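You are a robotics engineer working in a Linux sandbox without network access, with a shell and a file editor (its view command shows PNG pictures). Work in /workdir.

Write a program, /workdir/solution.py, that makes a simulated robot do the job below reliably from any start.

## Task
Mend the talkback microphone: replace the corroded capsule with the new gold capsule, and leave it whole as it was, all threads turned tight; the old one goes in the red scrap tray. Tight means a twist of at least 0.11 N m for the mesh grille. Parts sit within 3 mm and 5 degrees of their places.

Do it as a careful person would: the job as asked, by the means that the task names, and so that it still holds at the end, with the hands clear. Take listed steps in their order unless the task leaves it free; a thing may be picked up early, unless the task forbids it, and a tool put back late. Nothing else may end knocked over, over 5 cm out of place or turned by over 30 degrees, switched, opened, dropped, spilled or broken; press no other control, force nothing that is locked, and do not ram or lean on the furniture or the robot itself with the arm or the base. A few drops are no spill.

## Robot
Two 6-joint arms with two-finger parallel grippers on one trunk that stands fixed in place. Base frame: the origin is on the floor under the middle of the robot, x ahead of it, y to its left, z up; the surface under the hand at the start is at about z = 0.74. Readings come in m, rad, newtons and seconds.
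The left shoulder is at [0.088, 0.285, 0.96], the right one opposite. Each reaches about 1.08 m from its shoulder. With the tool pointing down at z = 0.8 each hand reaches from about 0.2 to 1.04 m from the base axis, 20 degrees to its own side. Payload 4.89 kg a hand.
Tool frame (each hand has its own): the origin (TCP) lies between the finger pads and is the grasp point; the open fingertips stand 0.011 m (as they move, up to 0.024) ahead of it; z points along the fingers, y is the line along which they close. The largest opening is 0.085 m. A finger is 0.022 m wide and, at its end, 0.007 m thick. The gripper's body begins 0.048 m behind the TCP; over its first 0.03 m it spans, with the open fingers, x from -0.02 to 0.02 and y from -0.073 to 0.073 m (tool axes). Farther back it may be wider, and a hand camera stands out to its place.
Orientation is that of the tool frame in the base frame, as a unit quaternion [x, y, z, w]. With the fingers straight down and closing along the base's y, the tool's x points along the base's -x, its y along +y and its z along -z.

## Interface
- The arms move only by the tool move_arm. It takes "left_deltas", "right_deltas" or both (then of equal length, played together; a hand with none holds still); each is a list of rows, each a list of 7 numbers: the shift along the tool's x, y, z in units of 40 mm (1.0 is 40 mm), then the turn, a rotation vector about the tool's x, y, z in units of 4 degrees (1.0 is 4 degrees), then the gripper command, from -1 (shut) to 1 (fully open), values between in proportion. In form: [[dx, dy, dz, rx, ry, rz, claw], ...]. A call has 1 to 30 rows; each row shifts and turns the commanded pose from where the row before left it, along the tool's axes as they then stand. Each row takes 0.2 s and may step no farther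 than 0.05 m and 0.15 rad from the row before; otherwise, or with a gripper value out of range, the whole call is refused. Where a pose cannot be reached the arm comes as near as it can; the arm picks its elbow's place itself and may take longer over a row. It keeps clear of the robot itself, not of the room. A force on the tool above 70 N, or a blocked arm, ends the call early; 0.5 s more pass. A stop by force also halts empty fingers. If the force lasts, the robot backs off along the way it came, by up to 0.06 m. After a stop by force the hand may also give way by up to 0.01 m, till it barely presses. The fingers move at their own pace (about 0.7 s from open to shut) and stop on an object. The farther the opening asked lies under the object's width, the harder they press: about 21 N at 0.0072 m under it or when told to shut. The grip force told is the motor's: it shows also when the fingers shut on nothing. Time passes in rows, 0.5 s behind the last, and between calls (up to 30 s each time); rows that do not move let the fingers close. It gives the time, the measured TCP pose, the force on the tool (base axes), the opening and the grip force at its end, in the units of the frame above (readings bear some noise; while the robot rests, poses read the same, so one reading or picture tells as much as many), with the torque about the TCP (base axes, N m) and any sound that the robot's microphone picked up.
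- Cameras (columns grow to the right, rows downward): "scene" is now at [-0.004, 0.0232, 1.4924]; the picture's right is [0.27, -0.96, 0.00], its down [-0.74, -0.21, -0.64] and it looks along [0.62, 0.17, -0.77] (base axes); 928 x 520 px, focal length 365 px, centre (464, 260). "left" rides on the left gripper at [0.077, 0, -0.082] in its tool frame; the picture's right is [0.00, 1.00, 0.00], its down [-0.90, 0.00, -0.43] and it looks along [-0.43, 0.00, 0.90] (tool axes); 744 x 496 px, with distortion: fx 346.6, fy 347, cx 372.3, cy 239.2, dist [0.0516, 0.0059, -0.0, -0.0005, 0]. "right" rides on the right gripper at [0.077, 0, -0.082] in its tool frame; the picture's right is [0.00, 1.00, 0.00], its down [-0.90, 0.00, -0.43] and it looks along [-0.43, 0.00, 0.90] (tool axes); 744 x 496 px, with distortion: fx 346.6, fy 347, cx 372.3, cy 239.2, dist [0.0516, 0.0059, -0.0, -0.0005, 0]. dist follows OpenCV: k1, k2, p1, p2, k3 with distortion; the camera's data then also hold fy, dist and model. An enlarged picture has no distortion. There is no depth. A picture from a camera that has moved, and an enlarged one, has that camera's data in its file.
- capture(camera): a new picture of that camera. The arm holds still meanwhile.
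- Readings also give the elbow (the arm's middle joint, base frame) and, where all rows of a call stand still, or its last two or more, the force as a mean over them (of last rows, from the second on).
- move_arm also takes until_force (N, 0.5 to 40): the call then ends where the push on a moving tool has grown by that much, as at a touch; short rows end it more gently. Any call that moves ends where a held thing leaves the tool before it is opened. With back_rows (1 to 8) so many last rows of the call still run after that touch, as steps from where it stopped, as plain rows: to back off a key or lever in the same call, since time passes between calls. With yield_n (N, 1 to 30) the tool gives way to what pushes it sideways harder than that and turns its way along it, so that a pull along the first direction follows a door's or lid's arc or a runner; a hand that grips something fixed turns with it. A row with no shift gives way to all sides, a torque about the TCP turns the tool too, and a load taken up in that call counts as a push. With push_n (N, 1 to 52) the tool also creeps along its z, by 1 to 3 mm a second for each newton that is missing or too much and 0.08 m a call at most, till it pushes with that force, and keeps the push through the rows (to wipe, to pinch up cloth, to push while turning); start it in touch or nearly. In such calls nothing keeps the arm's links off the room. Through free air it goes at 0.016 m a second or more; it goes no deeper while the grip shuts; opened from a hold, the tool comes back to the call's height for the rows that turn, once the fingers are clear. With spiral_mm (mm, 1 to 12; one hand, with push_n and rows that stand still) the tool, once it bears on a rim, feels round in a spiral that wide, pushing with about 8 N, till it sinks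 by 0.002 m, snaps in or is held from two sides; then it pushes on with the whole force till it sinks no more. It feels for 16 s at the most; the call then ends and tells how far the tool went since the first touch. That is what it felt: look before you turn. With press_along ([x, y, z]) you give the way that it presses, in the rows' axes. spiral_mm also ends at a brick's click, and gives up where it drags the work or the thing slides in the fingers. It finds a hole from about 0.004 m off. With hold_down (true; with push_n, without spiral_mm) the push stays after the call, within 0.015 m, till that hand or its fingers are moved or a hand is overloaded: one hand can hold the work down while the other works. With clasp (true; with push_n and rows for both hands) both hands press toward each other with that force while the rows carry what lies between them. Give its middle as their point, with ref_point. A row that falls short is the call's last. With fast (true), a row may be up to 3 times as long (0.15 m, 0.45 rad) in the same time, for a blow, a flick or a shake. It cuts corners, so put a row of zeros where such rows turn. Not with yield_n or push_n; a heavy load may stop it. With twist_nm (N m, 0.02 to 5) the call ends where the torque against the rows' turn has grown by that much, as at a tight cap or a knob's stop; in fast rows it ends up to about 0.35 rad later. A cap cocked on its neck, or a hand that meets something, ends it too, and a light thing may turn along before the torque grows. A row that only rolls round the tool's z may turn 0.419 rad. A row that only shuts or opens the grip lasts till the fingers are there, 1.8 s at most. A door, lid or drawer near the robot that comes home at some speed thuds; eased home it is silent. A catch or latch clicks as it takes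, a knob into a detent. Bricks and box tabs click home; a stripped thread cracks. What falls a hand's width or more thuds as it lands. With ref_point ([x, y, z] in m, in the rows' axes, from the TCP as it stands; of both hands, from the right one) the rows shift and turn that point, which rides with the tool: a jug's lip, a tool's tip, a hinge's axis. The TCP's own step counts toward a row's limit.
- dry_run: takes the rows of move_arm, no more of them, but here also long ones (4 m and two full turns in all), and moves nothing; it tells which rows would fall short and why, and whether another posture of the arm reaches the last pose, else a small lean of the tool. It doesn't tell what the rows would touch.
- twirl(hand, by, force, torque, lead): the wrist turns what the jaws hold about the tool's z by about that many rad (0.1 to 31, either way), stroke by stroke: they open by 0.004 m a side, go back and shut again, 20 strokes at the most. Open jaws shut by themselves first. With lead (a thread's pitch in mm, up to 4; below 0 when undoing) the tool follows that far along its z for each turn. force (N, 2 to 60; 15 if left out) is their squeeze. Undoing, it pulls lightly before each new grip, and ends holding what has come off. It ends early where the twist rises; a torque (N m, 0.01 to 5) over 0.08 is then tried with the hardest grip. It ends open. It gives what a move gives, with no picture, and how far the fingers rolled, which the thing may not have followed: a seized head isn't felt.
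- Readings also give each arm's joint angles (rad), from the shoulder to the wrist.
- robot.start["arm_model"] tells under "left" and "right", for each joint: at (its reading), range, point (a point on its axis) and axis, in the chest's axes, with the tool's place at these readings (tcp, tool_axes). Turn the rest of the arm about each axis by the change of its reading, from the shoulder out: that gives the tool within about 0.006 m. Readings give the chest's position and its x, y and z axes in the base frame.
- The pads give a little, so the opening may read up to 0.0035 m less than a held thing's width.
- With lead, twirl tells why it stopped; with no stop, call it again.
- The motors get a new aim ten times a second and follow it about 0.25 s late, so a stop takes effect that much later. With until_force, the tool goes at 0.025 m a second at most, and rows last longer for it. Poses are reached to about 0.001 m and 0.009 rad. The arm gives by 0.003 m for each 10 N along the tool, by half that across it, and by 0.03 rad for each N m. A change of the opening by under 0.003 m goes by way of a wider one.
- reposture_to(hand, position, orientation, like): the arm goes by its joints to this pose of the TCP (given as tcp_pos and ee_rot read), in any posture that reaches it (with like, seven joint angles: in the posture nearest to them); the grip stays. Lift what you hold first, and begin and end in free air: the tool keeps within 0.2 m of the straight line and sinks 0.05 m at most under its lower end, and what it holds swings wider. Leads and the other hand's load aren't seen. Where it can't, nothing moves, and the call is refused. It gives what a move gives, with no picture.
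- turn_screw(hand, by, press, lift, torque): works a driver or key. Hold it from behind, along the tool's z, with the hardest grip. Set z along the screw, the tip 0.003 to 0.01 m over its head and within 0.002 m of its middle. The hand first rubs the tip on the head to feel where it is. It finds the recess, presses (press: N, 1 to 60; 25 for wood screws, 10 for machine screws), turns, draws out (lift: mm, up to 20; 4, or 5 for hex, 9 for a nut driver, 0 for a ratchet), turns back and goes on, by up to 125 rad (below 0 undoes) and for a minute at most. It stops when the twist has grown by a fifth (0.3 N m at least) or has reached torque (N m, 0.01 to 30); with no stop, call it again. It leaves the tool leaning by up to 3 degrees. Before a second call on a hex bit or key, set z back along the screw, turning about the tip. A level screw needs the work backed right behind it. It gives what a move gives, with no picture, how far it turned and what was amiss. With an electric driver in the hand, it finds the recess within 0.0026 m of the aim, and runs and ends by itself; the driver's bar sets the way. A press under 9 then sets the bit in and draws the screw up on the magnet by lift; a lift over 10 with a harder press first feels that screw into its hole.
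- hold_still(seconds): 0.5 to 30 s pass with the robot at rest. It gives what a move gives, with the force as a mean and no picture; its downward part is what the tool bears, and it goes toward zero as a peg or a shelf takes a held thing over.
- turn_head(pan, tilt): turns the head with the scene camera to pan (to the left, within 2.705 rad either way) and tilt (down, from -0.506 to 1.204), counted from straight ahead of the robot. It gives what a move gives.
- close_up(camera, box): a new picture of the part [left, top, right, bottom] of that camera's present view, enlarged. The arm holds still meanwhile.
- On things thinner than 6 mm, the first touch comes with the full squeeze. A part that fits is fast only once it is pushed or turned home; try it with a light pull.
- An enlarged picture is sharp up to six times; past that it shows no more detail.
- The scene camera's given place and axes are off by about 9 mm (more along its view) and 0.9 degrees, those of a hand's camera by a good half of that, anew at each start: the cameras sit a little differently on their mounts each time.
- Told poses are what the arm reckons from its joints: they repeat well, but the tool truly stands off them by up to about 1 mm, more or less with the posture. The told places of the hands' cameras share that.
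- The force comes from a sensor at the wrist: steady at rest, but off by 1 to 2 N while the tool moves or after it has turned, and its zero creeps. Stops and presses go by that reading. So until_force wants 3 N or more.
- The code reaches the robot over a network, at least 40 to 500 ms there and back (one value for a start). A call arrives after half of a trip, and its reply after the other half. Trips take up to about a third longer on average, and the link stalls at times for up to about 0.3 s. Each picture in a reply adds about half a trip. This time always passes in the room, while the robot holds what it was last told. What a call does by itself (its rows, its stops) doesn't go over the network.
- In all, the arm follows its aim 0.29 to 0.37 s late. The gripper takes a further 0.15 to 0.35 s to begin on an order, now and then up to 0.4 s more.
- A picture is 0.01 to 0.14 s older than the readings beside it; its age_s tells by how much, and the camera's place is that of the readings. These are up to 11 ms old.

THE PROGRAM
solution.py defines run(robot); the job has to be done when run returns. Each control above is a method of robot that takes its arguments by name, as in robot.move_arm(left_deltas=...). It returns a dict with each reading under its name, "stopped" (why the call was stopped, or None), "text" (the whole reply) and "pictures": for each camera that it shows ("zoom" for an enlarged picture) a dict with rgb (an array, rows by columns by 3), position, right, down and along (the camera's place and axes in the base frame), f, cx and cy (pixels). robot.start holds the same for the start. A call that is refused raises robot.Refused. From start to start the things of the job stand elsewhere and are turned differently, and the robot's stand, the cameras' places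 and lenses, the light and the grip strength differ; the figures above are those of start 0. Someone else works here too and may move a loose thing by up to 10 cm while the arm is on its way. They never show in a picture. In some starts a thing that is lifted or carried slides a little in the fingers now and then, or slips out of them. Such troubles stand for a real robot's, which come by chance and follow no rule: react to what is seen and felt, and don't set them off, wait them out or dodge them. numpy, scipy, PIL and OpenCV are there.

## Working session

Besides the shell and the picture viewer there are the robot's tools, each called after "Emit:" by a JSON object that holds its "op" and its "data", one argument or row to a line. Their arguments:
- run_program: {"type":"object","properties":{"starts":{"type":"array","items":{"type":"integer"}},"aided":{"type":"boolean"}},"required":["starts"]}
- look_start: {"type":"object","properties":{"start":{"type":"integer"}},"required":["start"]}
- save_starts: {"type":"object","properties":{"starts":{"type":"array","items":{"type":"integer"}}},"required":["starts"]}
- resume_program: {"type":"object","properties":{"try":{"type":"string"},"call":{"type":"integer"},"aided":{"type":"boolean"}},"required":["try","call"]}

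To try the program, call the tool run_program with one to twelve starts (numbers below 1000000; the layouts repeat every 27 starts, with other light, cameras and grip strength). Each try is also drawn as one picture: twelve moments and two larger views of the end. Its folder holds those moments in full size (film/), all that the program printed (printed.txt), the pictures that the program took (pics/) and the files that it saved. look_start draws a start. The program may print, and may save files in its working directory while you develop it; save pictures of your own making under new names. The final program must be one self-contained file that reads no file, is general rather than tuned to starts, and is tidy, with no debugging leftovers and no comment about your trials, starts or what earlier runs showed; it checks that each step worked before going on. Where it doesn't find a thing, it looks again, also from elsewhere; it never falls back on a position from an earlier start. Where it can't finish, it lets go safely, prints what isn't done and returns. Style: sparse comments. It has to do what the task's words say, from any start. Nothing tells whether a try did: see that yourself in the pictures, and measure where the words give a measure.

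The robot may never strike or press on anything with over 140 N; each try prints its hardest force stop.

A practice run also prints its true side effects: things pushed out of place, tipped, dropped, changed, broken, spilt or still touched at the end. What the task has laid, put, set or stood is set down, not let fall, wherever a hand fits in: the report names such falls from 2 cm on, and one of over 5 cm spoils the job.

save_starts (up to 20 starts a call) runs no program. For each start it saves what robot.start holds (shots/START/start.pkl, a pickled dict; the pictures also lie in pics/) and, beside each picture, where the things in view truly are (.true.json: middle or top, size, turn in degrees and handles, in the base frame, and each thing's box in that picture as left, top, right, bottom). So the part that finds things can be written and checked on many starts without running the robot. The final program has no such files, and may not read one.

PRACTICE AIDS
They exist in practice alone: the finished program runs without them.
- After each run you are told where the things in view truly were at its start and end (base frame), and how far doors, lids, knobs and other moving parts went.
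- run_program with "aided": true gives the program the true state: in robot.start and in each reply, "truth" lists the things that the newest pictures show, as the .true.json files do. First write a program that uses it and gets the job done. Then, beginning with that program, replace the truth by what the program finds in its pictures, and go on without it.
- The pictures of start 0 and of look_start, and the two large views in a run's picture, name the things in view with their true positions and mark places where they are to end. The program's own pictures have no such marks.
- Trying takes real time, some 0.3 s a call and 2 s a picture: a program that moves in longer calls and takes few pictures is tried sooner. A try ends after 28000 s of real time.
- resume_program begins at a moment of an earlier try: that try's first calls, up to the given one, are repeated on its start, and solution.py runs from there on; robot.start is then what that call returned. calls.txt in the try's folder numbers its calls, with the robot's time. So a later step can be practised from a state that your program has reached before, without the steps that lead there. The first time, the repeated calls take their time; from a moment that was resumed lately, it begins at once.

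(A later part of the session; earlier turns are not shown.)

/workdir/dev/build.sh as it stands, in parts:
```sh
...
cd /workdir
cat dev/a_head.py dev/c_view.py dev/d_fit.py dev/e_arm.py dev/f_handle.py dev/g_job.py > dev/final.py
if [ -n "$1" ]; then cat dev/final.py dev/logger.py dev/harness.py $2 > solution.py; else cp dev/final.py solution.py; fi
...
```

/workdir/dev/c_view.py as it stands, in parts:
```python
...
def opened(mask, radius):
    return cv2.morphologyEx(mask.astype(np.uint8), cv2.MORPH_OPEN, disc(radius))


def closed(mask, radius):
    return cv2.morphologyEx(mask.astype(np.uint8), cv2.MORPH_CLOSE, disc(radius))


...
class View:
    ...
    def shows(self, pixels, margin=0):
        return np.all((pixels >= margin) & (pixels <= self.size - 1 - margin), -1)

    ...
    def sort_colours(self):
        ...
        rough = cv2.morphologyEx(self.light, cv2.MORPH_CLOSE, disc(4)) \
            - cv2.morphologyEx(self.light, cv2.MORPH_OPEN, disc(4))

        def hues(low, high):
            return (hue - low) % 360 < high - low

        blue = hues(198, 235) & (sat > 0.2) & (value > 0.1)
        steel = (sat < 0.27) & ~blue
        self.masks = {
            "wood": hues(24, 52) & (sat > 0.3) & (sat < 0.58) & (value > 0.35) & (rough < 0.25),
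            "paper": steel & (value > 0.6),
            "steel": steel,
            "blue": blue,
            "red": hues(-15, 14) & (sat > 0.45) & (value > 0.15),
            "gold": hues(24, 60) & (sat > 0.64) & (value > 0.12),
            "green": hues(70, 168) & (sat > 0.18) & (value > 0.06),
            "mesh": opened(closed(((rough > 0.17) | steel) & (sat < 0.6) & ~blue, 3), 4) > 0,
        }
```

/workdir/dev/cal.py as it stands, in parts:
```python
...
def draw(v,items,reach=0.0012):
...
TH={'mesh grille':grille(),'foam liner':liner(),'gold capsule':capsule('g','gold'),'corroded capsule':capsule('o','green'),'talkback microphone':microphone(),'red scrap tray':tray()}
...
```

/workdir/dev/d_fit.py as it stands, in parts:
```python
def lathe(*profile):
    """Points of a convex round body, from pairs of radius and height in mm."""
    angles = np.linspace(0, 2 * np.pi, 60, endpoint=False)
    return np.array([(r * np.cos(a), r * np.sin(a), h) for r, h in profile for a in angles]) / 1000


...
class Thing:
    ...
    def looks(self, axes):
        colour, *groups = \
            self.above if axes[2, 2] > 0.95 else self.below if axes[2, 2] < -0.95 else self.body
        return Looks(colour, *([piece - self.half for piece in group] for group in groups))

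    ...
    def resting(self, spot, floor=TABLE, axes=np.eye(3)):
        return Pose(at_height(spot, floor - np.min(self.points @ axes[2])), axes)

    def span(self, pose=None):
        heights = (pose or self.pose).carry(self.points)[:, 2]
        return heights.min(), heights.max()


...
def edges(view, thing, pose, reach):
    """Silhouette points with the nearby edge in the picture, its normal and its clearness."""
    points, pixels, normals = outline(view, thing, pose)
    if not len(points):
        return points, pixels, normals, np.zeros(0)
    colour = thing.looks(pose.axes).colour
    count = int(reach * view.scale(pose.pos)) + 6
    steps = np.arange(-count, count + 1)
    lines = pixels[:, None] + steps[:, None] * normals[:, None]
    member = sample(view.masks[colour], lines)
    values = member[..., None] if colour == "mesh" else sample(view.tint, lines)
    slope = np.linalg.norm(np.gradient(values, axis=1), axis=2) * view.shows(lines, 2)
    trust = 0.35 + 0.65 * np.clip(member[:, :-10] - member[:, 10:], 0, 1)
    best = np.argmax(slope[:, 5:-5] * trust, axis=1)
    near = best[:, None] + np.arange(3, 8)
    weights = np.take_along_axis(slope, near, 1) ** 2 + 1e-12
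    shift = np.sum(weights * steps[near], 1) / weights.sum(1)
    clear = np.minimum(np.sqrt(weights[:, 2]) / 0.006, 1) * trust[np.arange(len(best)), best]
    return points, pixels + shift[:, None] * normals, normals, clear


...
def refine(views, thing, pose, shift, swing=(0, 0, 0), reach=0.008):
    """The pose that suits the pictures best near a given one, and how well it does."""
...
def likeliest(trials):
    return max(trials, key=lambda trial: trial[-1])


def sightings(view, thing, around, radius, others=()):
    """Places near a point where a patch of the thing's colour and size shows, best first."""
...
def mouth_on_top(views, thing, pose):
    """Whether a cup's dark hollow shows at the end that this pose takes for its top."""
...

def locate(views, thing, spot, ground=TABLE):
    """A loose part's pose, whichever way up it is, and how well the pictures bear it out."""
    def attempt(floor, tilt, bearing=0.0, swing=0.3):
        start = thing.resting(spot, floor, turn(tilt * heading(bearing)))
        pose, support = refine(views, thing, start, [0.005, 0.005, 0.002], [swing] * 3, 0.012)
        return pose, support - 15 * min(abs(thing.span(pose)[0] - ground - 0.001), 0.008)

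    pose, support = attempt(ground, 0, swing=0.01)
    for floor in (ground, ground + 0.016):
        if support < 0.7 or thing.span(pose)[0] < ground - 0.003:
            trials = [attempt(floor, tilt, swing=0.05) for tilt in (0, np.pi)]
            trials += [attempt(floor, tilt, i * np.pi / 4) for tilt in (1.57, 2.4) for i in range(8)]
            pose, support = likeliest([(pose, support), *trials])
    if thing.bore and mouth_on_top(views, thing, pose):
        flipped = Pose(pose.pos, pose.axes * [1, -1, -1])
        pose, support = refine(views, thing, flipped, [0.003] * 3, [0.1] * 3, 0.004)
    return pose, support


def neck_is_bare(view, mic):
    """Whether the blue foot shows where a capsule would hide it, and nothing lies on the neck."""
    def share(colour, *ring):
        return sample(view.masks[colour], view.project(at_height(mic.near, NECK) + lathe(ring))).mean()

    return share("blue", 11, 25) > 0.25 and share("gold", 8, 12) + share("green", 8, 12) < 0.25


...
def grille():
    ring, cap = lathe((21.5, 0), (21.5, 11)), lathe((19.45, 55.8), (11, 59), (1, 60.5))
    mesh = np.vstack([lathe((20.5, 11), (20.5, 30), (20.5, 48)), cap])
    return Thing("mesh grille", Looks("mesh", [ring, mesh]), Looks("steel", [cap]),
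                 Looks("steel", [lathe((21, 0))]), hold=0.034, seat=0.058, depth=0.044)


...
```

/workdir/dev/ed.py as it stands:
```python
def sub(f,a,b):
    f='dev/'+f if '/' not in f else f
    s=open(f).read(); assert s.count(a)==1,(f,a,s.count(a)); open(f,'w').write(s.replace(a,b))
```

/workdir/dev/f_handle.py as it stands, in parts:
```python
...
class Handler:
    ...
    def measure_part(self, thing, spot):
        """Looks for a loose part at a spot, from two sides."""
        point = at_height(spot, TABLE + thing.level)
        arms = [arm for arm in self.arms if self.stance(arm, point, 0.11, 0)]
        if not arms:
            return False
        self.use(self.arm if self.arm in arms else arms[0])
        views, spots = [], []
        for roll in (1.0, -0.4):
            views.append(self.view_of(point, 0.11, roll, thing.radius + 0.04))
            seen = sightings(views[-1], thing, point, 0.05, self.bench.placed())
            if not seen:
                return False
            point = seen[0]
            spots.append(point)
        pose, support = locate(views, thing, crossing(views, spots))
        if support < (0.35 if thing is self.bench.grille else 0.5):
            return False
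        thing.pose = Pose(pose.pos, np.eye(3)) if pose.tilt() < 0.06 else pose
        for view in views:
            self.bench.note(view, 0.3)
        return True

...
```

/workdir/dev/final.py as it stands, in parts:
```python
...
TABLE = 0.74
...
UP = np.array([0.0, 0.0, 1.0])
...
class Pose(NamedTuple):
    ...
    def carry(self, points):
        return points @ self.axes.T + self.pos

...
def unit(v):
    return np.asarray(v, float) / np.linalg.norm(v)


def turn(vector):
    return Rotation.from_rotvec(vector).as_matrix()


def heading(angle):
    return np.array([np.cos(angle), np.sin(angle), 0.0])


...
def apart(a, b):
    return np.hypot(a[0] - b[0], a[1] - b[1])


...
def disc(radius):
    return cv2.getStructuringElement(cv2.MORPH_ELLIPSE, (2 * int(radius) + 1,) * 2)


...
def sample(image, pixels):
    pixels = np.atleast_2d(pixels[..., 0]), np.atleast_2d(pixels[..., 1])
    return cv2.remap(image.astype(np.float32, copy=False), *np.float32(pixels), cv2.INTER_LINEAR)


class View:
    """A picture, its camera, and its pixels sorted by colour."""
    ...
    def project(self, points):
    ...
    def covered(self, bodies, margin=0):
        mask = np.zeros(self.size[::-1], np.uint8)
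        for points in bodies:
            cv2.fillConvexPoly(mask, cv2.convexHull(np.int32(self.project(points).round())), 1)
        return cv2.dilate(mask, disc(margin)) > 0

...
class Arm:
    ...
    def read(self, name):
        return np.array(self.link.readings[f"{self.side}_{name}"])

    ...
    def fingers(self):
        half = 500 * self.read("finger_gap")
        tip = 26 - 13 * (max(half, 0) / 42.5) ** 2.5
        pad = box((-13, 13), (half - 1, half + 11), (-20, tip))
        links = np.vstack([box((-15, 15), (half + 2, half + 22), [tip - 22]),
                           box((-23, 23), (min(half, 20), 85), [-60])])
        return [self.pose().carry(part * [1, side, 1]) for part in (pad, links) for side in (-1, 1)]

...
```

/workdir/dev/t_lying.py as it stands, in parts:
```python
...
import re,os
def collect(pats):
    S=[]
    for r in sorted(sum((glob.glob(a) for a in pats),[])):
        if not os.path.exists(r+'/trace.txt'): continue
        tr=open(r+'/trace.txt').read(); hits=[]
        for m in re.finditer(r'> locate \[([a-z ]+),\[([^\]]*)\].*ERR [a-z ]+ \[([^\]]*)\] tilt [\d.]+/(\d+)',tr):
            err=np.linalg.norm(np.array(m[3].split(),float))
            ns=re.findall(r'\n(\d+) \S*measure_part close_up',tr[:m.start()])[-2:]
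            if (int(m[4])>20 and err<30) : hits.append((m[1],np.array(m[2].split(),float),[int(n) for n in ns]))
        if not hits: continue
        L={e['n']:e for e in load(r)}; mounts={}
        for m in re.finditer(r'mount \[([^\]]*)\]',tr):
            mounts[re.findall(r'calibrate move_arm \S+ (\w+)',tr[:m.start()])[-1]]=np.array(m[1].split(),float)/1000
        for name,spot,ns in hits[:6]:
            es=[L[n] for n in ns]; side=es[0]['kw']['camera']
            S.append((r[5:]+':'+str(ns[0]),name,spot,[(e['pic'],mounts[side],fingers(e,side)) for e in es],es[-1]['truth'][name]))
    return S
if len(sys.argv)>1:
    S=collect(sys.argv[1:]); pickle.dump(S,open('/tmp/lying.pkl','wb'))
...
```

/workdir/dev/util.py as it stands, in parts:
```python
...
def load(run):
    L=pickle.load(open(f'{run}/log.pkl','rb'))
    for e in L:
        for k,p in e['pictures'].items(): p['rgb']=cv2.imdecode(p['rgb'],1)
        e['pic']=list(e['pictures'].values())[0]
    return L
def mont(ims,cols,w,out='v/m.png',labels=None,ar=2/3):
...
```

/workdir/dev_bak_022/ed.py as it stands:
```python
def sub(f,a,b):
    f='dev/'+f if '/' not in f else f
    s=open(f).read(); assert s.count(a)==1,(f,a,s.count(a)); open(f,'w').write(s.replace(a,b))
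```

View /workdir/v/m.png

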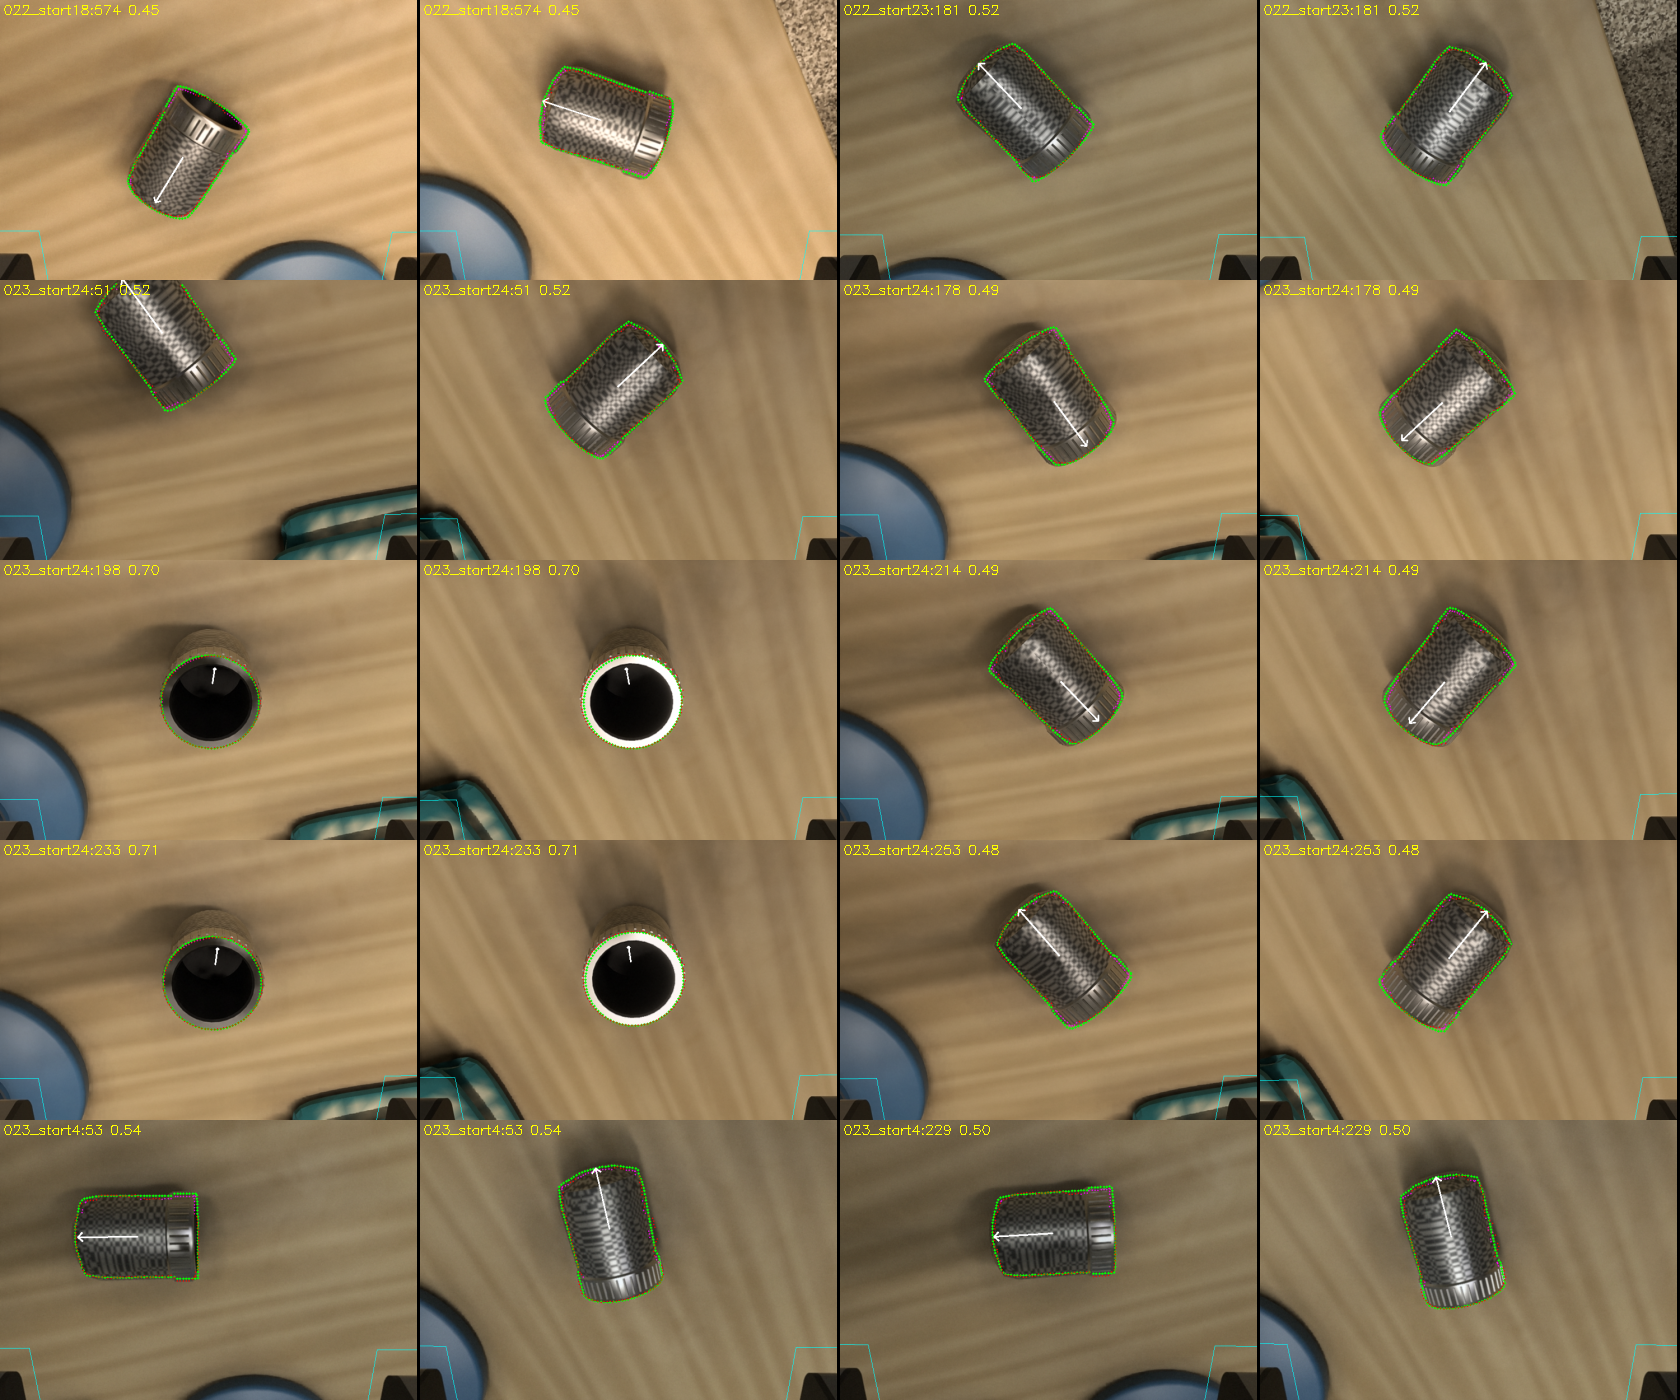

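```bash
cd /workdir && python3 - <<'E'
import sys; sys.path.insert(0,'dev')
from ed import sub
f='d_fit.py'
s=open('dev/'+f).read()
a=s.index('def locate('); b=s.index('def neck_is_bare(')
s=s[:a]+'''def ribbing(views, thing, pose, end):
    """How much more one end of a lying thing varies round about than lengthwise."""
    band = lathe(*((1000 * thing.radius, h) for h in np.arange(-11, 2, 0.6))) + thing.half
    total = 0.0
    for view in views:
        for yaw in np.arange(4) * 0.03:
            here, beside = (pose.carry(end * band @ turn(a * UP)).reshape(-1, 60, 3) for a in (yaw, yaw + 0.03))
            facing = (here[0] - here[0].mean(0)) @ unit(view.place - pose.pos) > 0.5 * thing.radius
            here, beside = (sample(view.light, view.project(points)) * facing for points in (here, beside))
            total += np.abs(here - beside).mean() - np.abs(np.diff(here, axis=0)).mean()
    return total


def wrong_way_round(views, thing, pose):
    if thing.looks(pose.axes).colour == "mesh":
        return ribbing(views, thing, pose, 1) > ribbing(views, thing, pose, -1)
    return thing.bore and mouth_on_top(views, thing, pose)


def locate(views, thing, spot, ground=TABLE):
    """A loose part's pose, whichever way up it is, and how well the pictures bear it out."""
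    def attempt(start, rock):
        pose, support = refine(views, thing, start, (0.005, 0.005, 0.002), (rock, rock, 0.3), 0.012)
        return pose, rock, support - 0.15 * rock - 15 * min(abs(thing.span(pose)[0] - ground - 0.001), 0.008)

    pose, rock, support = attempt(thing.resting(spot, ground), 0.01)
    for floor in (ground, ground + 0.016):
        if support < 0.7 or thing.span(pose)[0] < ground - 0.003:
            trials = [attempt(thing.resting(spot, floor, turn(tilt * heading(i * np.pi / 4))), rock)
                      for tilt, rock, count in ((0, 0.05, 1), (np.pi, 0.05, 1), (np.pi / 2, 0, 8), (2.4, 0.3, 8))
                      for i in range(count)]
            pose, rock, support = likeliest([(pose, rock, support), *trials])
    if wrong_way_round(views, thing, pose):
        pose, _, _ = attempt(Pose(pose.pos, pose.axes * [1, -1, -1]), rock)
    return pose, support


'''+s[b:]
open('dev/'+f,'w').write(s)
sub(f,'hold=0.034, seat=0.058, depth=0.044)','hold=0.034, seat=0.058, depth=0.044, bore=0.018)')
E
cat > dev/t_lying2.py <<'E'
import sys; sys.argv=sys.argv[:1]
exec(open('dev/t_lying.py').read())
for n,name,spot,vs,T in sorted(S,key=lambda s:s[1]):
    views=[View(*v) for v in vs]; t0=time.time(); p,s=locate(views,TH[name],spot)
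    x=[round(1000*ribbing(views,TH[name],p,e)) for e in (-1,1)] if 'mesh' in name else ''
    print(n,name,((p.pos-T['centre'])*1000).round(1),round(np.degrees(p.tilt())),T['tilt'],round(s,2),x,f'{time.time()-t0:.1f}s')
E
python3 dev/t_lying2.py
```

```text
022_start16:100 corroded capsule [ 0.5 -0.2  1. ] 90 90 0.72  0.8s
022_start16:114 corroded capsule [ 0.5 -0.1  1.6] 90 90 0.7  1.6s
022_start16:127 corroded capsule [-0.4 -0.3  1.5] 90 90 0.7  1.6s
022_start16:141 corroded capsule [-0.3 -0.4  1.2] 90 90 0.71  0.8s
022_start16:154 corroded capsule [-0.1 -0.5  1.4] 90 90 0.71  0.8s
022_start16:167 corroded capsule [-0.1 -0.5  1.5] 90 90 0.7  0.8s
023_start16:101 corroded capsule [-0.1  0.3  1. ] 90 90 0.67  1.5s
023_start16:111 corroded capsule [-0.3  0.4  0.9] 90 90 0.67  1.5s
023_start16:124 corroded capsule [-0.2  0.3  1.1] 90 90 0.67  1.6s
023_start16:138 corroded capsule [-0.1  0.2  1. ] 90 90 0.67  1.6s
023_start18:86 corroded capsule [-2.8  7.9  0.4] 90 90 0.61  1.6s
023_start18:96 corroded capsule [0.  0.6 1.2] 90 90 0.61  1.5s
023_start18:170 corroded capsule [-0.1  0.1  0.9] 90 90 0.62  1.6s
023_start18:231 corroded capsule [-7.9  3.1  1.4] 90 90 0.55  1.7s
023_start18:250 corroded capsule [-3.  -7.1  2.5] 90 81 0.57  1.5s
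023_start18:259 corroded capsule [0.7 0.7 1. ] 90 81 0.52  1.5s
022_start20:129 foam liner [-0.1  0.7  1.6] 90 90 0.96  0.7s
018_start1:103 gold capsule [0.4 0.7 0.8] 90 90 0.85  0.8s
018_start1:152 gold capsule [-0.2  0.5  0.9] 90 90 0.89  0.8s
022_start18:477 gold capsule [0.2 0.  1.2] 89 90 0.82  0.8s
022_start19:137 gold capsule [ 0.4 -0.8  0.6] 90 90 0.87  0.8s
022_start21:144 gold capsule [-0.1  0.6  1.5] 180 180 0.88  0.8s
022_start21:160 gold capsule [0.6 0.1 0.6] 90 90 0.9  0.8s
022_start21:168 gold capsule [0.6 0.1 0.9] 90 90 0.89  0.8s
022_start21:177 gold capsule [0.4 0.1 1.1] 90 90 0.9  0.8s
022_start21:186 gold capsule [0.5 0.1 0.6] 90 90 0.9  0.8s
022_start21:195 gold capsule [0.4 0.1 1. ] 90 90 0.91  0.8s
023_start16:168 gold capsule [0.6 0.2 0.5] 90 90 0.89  0.8s
023_start16:175 gold capsule [0.4 0.2 0.3] 90 90 0.89  0.8s
023_start21:130 gold capsule [ 0.7 -0.4  0.6] 90 90 0.89  0.8s
023_start21:137 gold capsule [ 0.2 -0.3  1.8] 90 90 0.8  0.8s
023_start4:156 gold capsule [-0.2 -0.1  0.8] 90 90 0.87  0.9s
023_start4:164 gold capsule [-0.2 -0.1  0.7] 90 90 0.89  0.8s
023_start8:163 gold capsule [0.5 0.3 0.4] 90 90 0.86  0.8s
023_start8:171 gold capsule [0.3 0.3 0.8] 90 90 0.87  0.8s
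022_start18:574 mesh grille [0.4 0.7 0.5] 90 90 0.36 [74, -56] 1.7s
022_start23:181 mesh grille [ 1.  -1.2 -1.3] 90 90 0.44 [29, -33] 1.6s
023_start24:51 mesh grille [-0.3  0.2  0.6] 90 90 0.48 [57, -34] 1.6s
023_start24:178 mesh grille [-0.2  0.   0.5] 90 90 0.44 [28, -27] 1.6s
023_start24:198 mesh grille [1.6 0.2 2.8] 176 180 0.69 [0, 0] 1.7s
023_start24:214 mesh grille [ 0.8 -0.3 -1.1] 90 90 0.42 [59, -25] 1.6s
023_start24:233 mesh grille [0.9 0.2 2.8] 176 180 0.69 [0, 0] 1.6s
023_start24:253 mesh grille [ 0.6 -0.2 -2. ] 90 90 0.4 [66, -26] 1.5s
023_start4:53 mesh grille [-0.6  0.6  0.1] 90 90 0.52 [64, -39] 1.6s
023_start4:229 mesh grille [-0.1  0.2  0.8] 90 90 0.48 [206, -31] 1.6s
```

```bash
cd /workdir && cat > dev/t_mesh.py <<'E'
import sys; sys.argv=sys.argv[:1]
src=open('dev/t_lying.py').read()
exec(src)
G=[s for s in S if s[1]=='mesh grille' and s[4]['tilt']<120]
if not os.path.exists('/tmp/false.pkl'):
    exec(src[src.index('def collect'):src.index('if len(sys.argv)>1:')].replace('int(m[4])>20 and err<30',"err>60 and 'mesh' in m[1]").replace('[:6]','[:8]'))
    pickle.dump(collect(['runs/023_start26','runs/023_start1']),open('/tmp/false.pkl','wb'))
F=pickle.load(open('/tmp/false.pkl','rb'))
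base=open('dev/d_fit.py').read()
old='values = member[..., None] if colour == "mesh" else sample(view.tint, lines)'
V=[[View(*v) for v in s[3]] for s in G+F]
for new in (old,'values = sample(view.tint, lines)',
  'values = sample(cv2.GaussianBlur(view.tint,(0,0),1.5), lines)',
  'values = 0.1*sample(cv2.morphologyEx(view.light,cv2.MORPH_OPEN,disc(4)), lines)[...,None]',
  'values = np.dstack([sample(view.tint,lines),0.1*sample(cv2.morphologyEx(view.light,cv2.MORPH_OPEN,disc(4)), lines)])'):
    exec(base.replace(old,new)); t=grille(); R=[]
    for s,views in zip(G+F,V):
        p,sup=locate(views,t,s[2]); R.append((sup,np.linalg.norm(p.pos-s[4]['centre'])*1000))
    R=np.array(R); print(new,'\n true',R[:len(G),0].round(2),R[:len(G),1].round(1),'\n false',R[len(G):,0].round(2))
E
time python3 dev/t_mesh.py
```

```text
values = member[..., None] if colour == "mesh" else sample(view.tint, lines) 
 true [0.36 0.44 0.48 0.44 0.42 0.4  0.52 0.48] [0.9 2.  0.7 0.6 1.4 2.1 0.9 0.9] 
 false [0.26 0.14 0.2  0.24 0.33 0.24 0.33 0.24 0.21 0.19 0.15 0.21 0.21 0.26 0.21 0.26]
values = sample(view.tint, lines) 
 true [0.42 0.46 0.46 0.47 0.46 0.46 0.46 0.44] [1.3 0.9 1.9 1.5 1.4 2.2 0.5 0.2] 
 false [0.34 0.25 0.2  0.31 0.36 0.23 0.36 0.24 0.22 0.17 0.24 0.24 0.22 0.27 0.21 0.28]
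values = sample(cv2.GaussianBlur(view.tint,(0,0),1.5), lines) 
 true [0.37 0.39 0.4  0.37 0.35 0.37 0.42 0.4 ] [1.1 1.  1.5 1.6 1.5 1.3 0.6 0.5] 
 false [0.29 0.18 0.2  0.25 0.35 0.23 0.35 0.23 0.14 0.26 0.25 0.17 0.23 0.29 0.21 0.21]
values = 0.1*sample(cv2.morphologyEx(view.light,cv2.MORPH_OPEN,disc(4)), lines)[...,None] 
 true [0.38 0.45 0.46 0.44 0.42 0.46 0.47 0.45] [1.3 2.  2.3 3.1 0.6 2.1 0.8 1.6] 
 false [0.21 0.17 0.14 0.23 0.34 0.13 0.34 0.13 0.19 0.15 0.13 0.23 0.23 0.27 0.21 0.2 ]
values = np.dstack([sample(view.tint,lines),0.1*sample(cv2.morphologyEx(view.light,cv2.MORPH_OPEN,disc(4)), lines)]) 
 true [0.43 0.49 0.51 0.48 0.47 0.5  0.49 0.47] [1.2 2.1 2.5 2.5 5.2 1.9 0.4 1.3] 
 false [0.3  0.24 0.21 0.32 0.36 0.24 0.36 0.23 0.25 0.25 0.24 0.25 0.24 0.3  0.2  0.2 ]
real	4m57.508s
user	4m54.379s
sys	0m0.781s
```

```bash
cd /workdir && cat > dev/t_mesh2.py <<'E'
exec(open('dev/t_mesh.py').read().split('for new in')[0])
exec(base.replace(old,'values = sample(view.tint, lines)')); t=grille(); ims=[];lab=[]
for s,views in zip(G+F,V):
    p,sup=locate(views,t,s[2]); o=[]
    for v in views:
        body=v.covered([p.carry(t.points)]); ring=v.covered([p.carry(t.points*1.5)])&~v.covered([p.carry(t.points*1.1)])
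        o.append((v.masks['mesh'][body].mean(),v.masks['mesh'][ring].mean(),v.masks['steel'][body].mean(),v.masks['steel'][ring].mean()))
    print(s[0],round(sup,2),round(np.degrees(p.tilt())),np.mean(o,0).round(2),[round(1000*ribbing(views,t,p,e)) for e in (-1,1)])
    im=draw(v,[(t,p)]); m=v.masks['mesh'].astype(np.uint8); im[cv2.morphologyEx(m,cv2.MORPH_GRADIENT,disc(1))>0]=(255,0,255); ims.append(im); lab.append(f'{sup:.2f}')
mont(ims[:16],4,420,labels=lab)
E
time python3 dev/t_mesh2.py
```

```text
022_start18:574 0.42 90 [0.84 0.   0.7  0.  ] [60, -53]
022_start23:181 0.46 90 [0.88 0.   0.71 0.  ] [35, -29]
023_start24:51 0.46 90 [0.87 0.   0.74 0.  ] [62, -27]
023_start24:178 0.47 90 [0.84 0.   0.69 0.  ] [27, -27]
023_start24:214 0.46 90 [0.88 0.   0.7  0.  ] [56, -21]
023_start24:253 0.46 90 [0.89 0.   0.7  0.  ] [63, -27]
023_start4:53 0.46 90 [0.89 0.   0.74 0.  ] [77, -39]
023_start4:229 0.44 90 [0.9  0.   0.76 0.  ] [201, -27]
023_start1:53 0.34 90 [0.89 0.61 0.03 0.01] [-49, -40]
023_start1:57 0.25 90 [0.89 0.61 0.   0.02] [-29, -48]
023_start1:64 0.2 90 [0.64 0.16 0.64 0.18] [42, -23]
023_start1:68 0.31 90 [0.88 0.52 0.02 0.01] [-30, -42]
023_start1:75 0.36 90 [0.66 0.   0.66 0.  ] [-10, -37]
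023_start1:79 0.23 6 [0.46 0.22 0.47 0.23] [2, 14]
023_start1:86 0.36 90 [0.66 0.   0.66 0.  ] [-13, -36]
023_start1:90 0.24 139 [0.7  0.18 0.7  0.2 ] [37, 18]
023_start26:55 0.22 90 [0.78 0.51 0.   0.  ] [-22, -26]
023_start26:59 0.17 90 [0.74 0.28 0.72 0.29] [55, 9]
023_start26:66 0.24 132 [0.61 0.3  0.59 0.32] [23, 2]
023_start26:70 0.24 90 [0.74 0.44 0.02 0.03] [-9, -91]
023_start26:77 0.22 90 [0.78 0.07 0.77 0.07] [-49, -105]
023_start26:84 0.27 90 [0.64 0.   0.64 0.  ] [-29, -72]
023_start26:88 0.21 0 [0.54 0.2  0.54 0.21] [0, 0]
023_start26:95 0.28 105 [0.75 0.01 0.74 0.01] [-23, -34]
real	0m51.064s
user	0m50.114s
sys	0m0.446s
```

View /workdir/v/m.png

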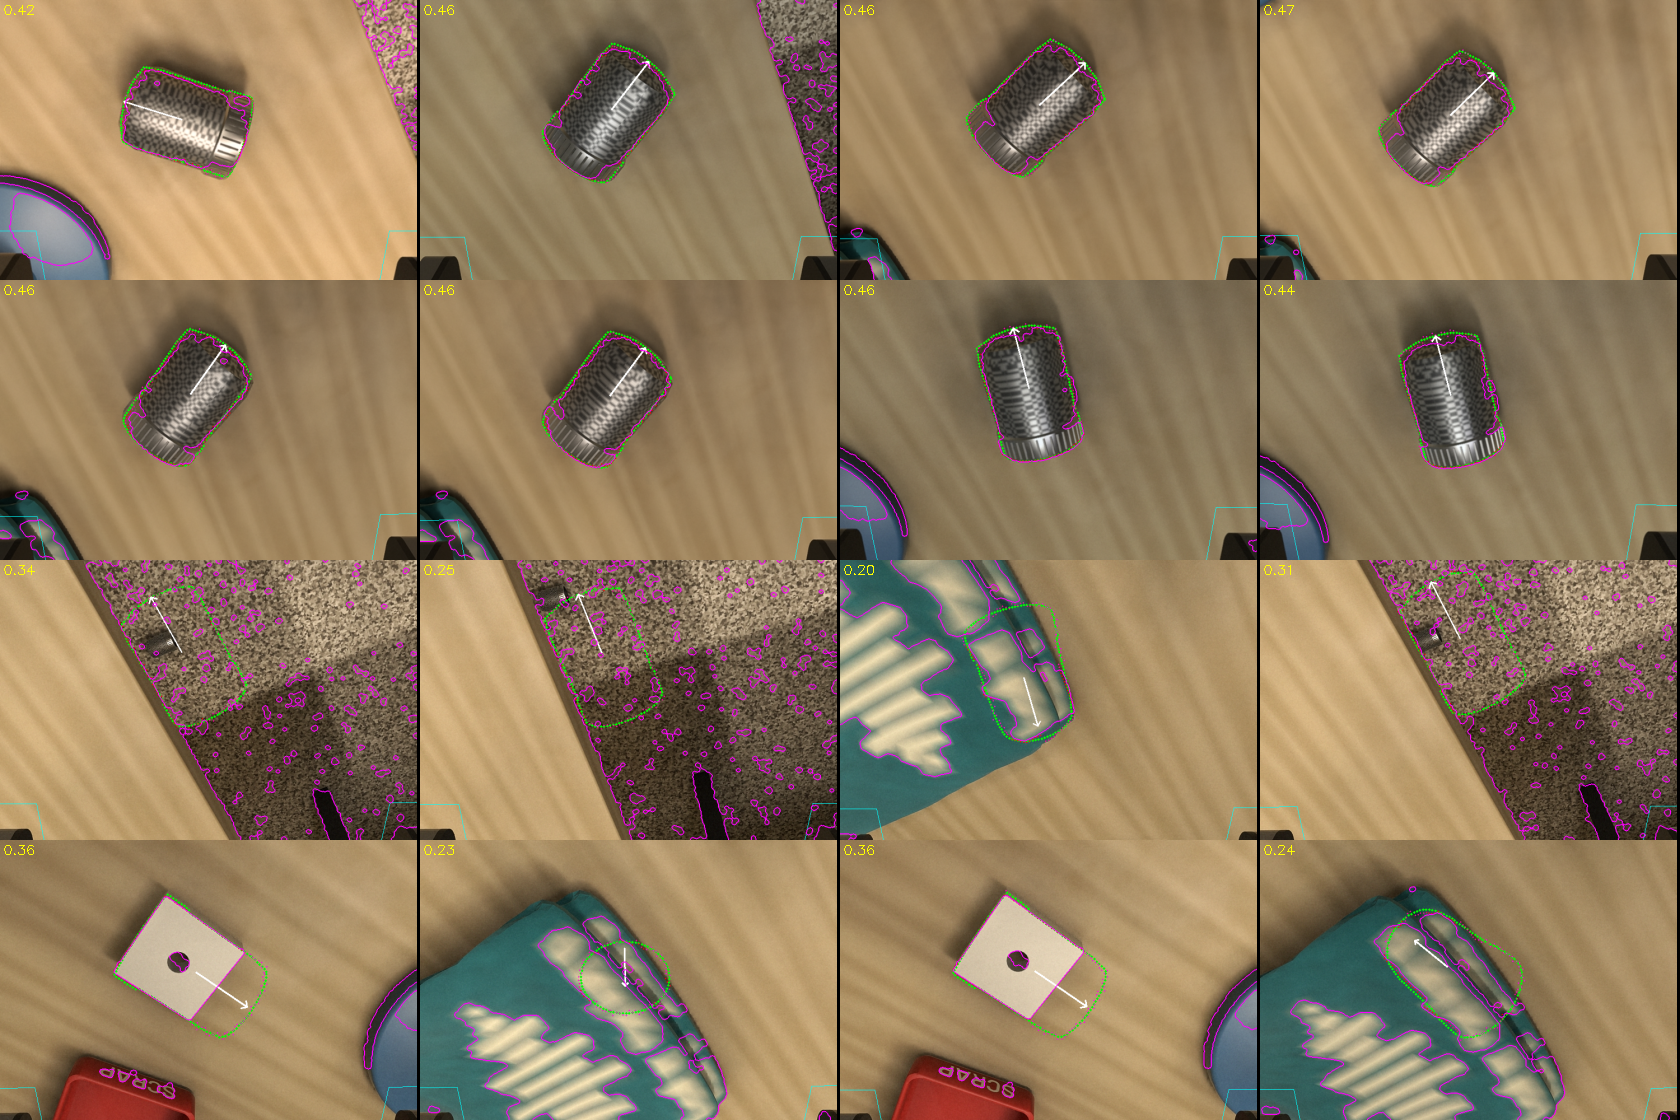

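```bash
cd /workdir && python3 - <<'E'
import sys; sys.path.insert(0,'dev')
from ed import sub
sub('d_fit.py','''    values = member[..., None] if colour == "mesh" else sample(view.tint, lines)
    slope = np.linalg.norm(np.gradient(values, axis=1), axis=2) * view.shows(lines, 2)
''','''    slope = np.linalg.norm(np.gradient(sample(view.tint, lines), axis=1), axis=2) * view.shows(lines, 2)
''')
sub('d_fit.py','''    colour = thing.looks(pose.axes).colour
    count =''','''    count =''')
sub('d_fit.py','member = sample(view.masks[colour], lines)','member = sample(view.masks[thing.looks(pose.axes).colour], lines)')
sub('d_fit.py','''[1, -1, -1]), rock)
    return pose, support
''','''[1, -1, -1]), rock)
    if thing.looks(pose.axes).colour == "mesh":
        # The mesh mirrors the table at its edges, so its weave has to vouch for it.
        inside = np.concatenate([view.masks["weave"][view.covered([pose.carry(thing.points)])] for view in views])
        support *= 2.5 * inside.sum() / max(inside.size, 1)
    return pose, support
''')
sub('c_view.py','''            "mesh": opened(closed(((rough > 0.17) | steel) & (sat < 0.6) & ~blue, 3), 4) > 0,
''','''            "mesh": opened(closed((by_steel & (rough > 0.17)) | steel | (value < 0.1), 3), 4) > 0,
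            "weave": closed(steel & (rough > 0.15), 3) > 0,
''')
sub('c_view.py','''        self.masks = {''','''        by_steel = (cv2.blur(np.float32(steel), (21, 21)) > 0.15) & (sat < 0.6) & ~blue
        self.masks = {''')
sub('f_handle.py','if support < (0.35 if thing is self.bench.grille else 0.5):','if support < 0.5:')
E
cat > dev/t_mesh3.py <<'E'
exec(open('dev/t_mesh.py').read().split('for new in')[0])
t=grille()
print([round(float(locate(views,t,s[2])[1]),2) for s,views in zip(G+F,V)])
ims=[];lab=[]
for r in ('023_start26','022_start23','023_start24','022_start18','021_start3'):
    L=load('runs/'+r)
    for e in L[1:]:
        if e['n']>260 and 'start18' not in r: break
        if 'start26' in r and e['n']>105: break
        cam=e['kw']['camera']; T=e['truth']['mesh grille']; c=np.array(T['centre'])
        if c[2]>0.78 or not (e['tag'].endswith('find') or 'measure_part' in e['tag']): continue
        if 'start18' in r and 150<e['n']<570: continue
        v=View(e['pic'],hidden=fingers(e,cam) if cam!='scene' else ())
        if not v.shows(v.project(c),15) or (cam=='scene' and e['name']=='capture'): continue
        sp=sightings(v,t,c,0.05 if 'measure' in e['tag'] else 0.3)
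        print(r,e['n'],cam,e['name'],T['tilt'],round(np.linalg.norm(v.place-c),2),[round(apart(s,c)*1000) for s in sp])
        if e['tag'].endswith('find'):
            im=e['pic']['rgb'].copy(); im[cv2.morphologyEx(v.masks['mesh'].astype(np.uint8),cv2.MORPH_GRADIENT,disc(1))>0]=(255,0,255); cv2.circle(im,tuple(v.project(c).astype(int)),40,(0,255,0)); ims.append(im); lab.append(r+' '+str(e['n']))
mont(ims[:12],3,560,labels=lab)
E
time python3 dev/t_mesh3.py
```

```text
[0.53, 0.6, 0.69, 0.63, 0.59, 0.62, 0.7, 0.71, 0.02, 0.0, 0.01, 0.01, 0.0, 0.23, 0.0, 0.0, 0.14, 0.01, 0.0, 0.16, 0.0, 0.0, 0.21, 0.0]
023_start26 75 scene close_up 90 1.18 [284, 250, 66]
023_start26 93 scene close_up 90 1.18 [291, 262, 241]
022_start23 179 left capture 90 0.29 [269, 17, 84]
022_start23 181 left close_up 90 0.24 [6]
022_start23 183 left close_up 90 0.24 [6]
022_start23 210 right close_up 0 0.23 [3]
022_start23 212 right close_up 0 0.23 [4]
023_start24 51 left close_up 90 0.24 [9]
023_start24 53 left close_up 90 0.24 [8]
023_start24 178 left close_up 90 0.24 [8]
023_start24 180 left close_up 90 0.24 [9]
023_start24 198 left close_up 180 0.23 [2]
023_start24 200 left close_up 180 0.23 [1]
023_start24 214 left close_up 90 0.24 [8]
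023_start24 216 left close_up 90 0.24 [7]
023_start24 233 left close_up 180 0.24 [2]
023_start24 235 left close_up 180 0.23 [1]
023_start24 253 left close_up 90 0.24 [8]
023_start24 255 left close_up 90 0.24 [7]
022_start18 112 left capture 0 0.29 [217, 14, 290]
022_start18 124 left capture 0 0.32 [168, 6, 276]
022_start18 132 scene close_up 0 1.02 [241, 11, 104]
022_start18 141 scene close_up 0 1.02 [240, 12, 246]
022_start18 150 scene close_up 0 1.03 [243, 10, 256]
022_start18 574 left close_up 90 0.25 [19]
022_start18 576 left close_up 90 0.24 [16]
022_start18 589 left close_up 0 0.23 [8]
022_start18 591 left close_up 0 0.23 [8]
021_start3 128 left capture 0 0.29 [6, 232, 292]
021_start3 154 left close_up 0 0.23 [3]
021_start3 156 left close_up 0 0.23 [4]
real	0m58.775s
user	0m57.904s
sys	0m1.161s
```

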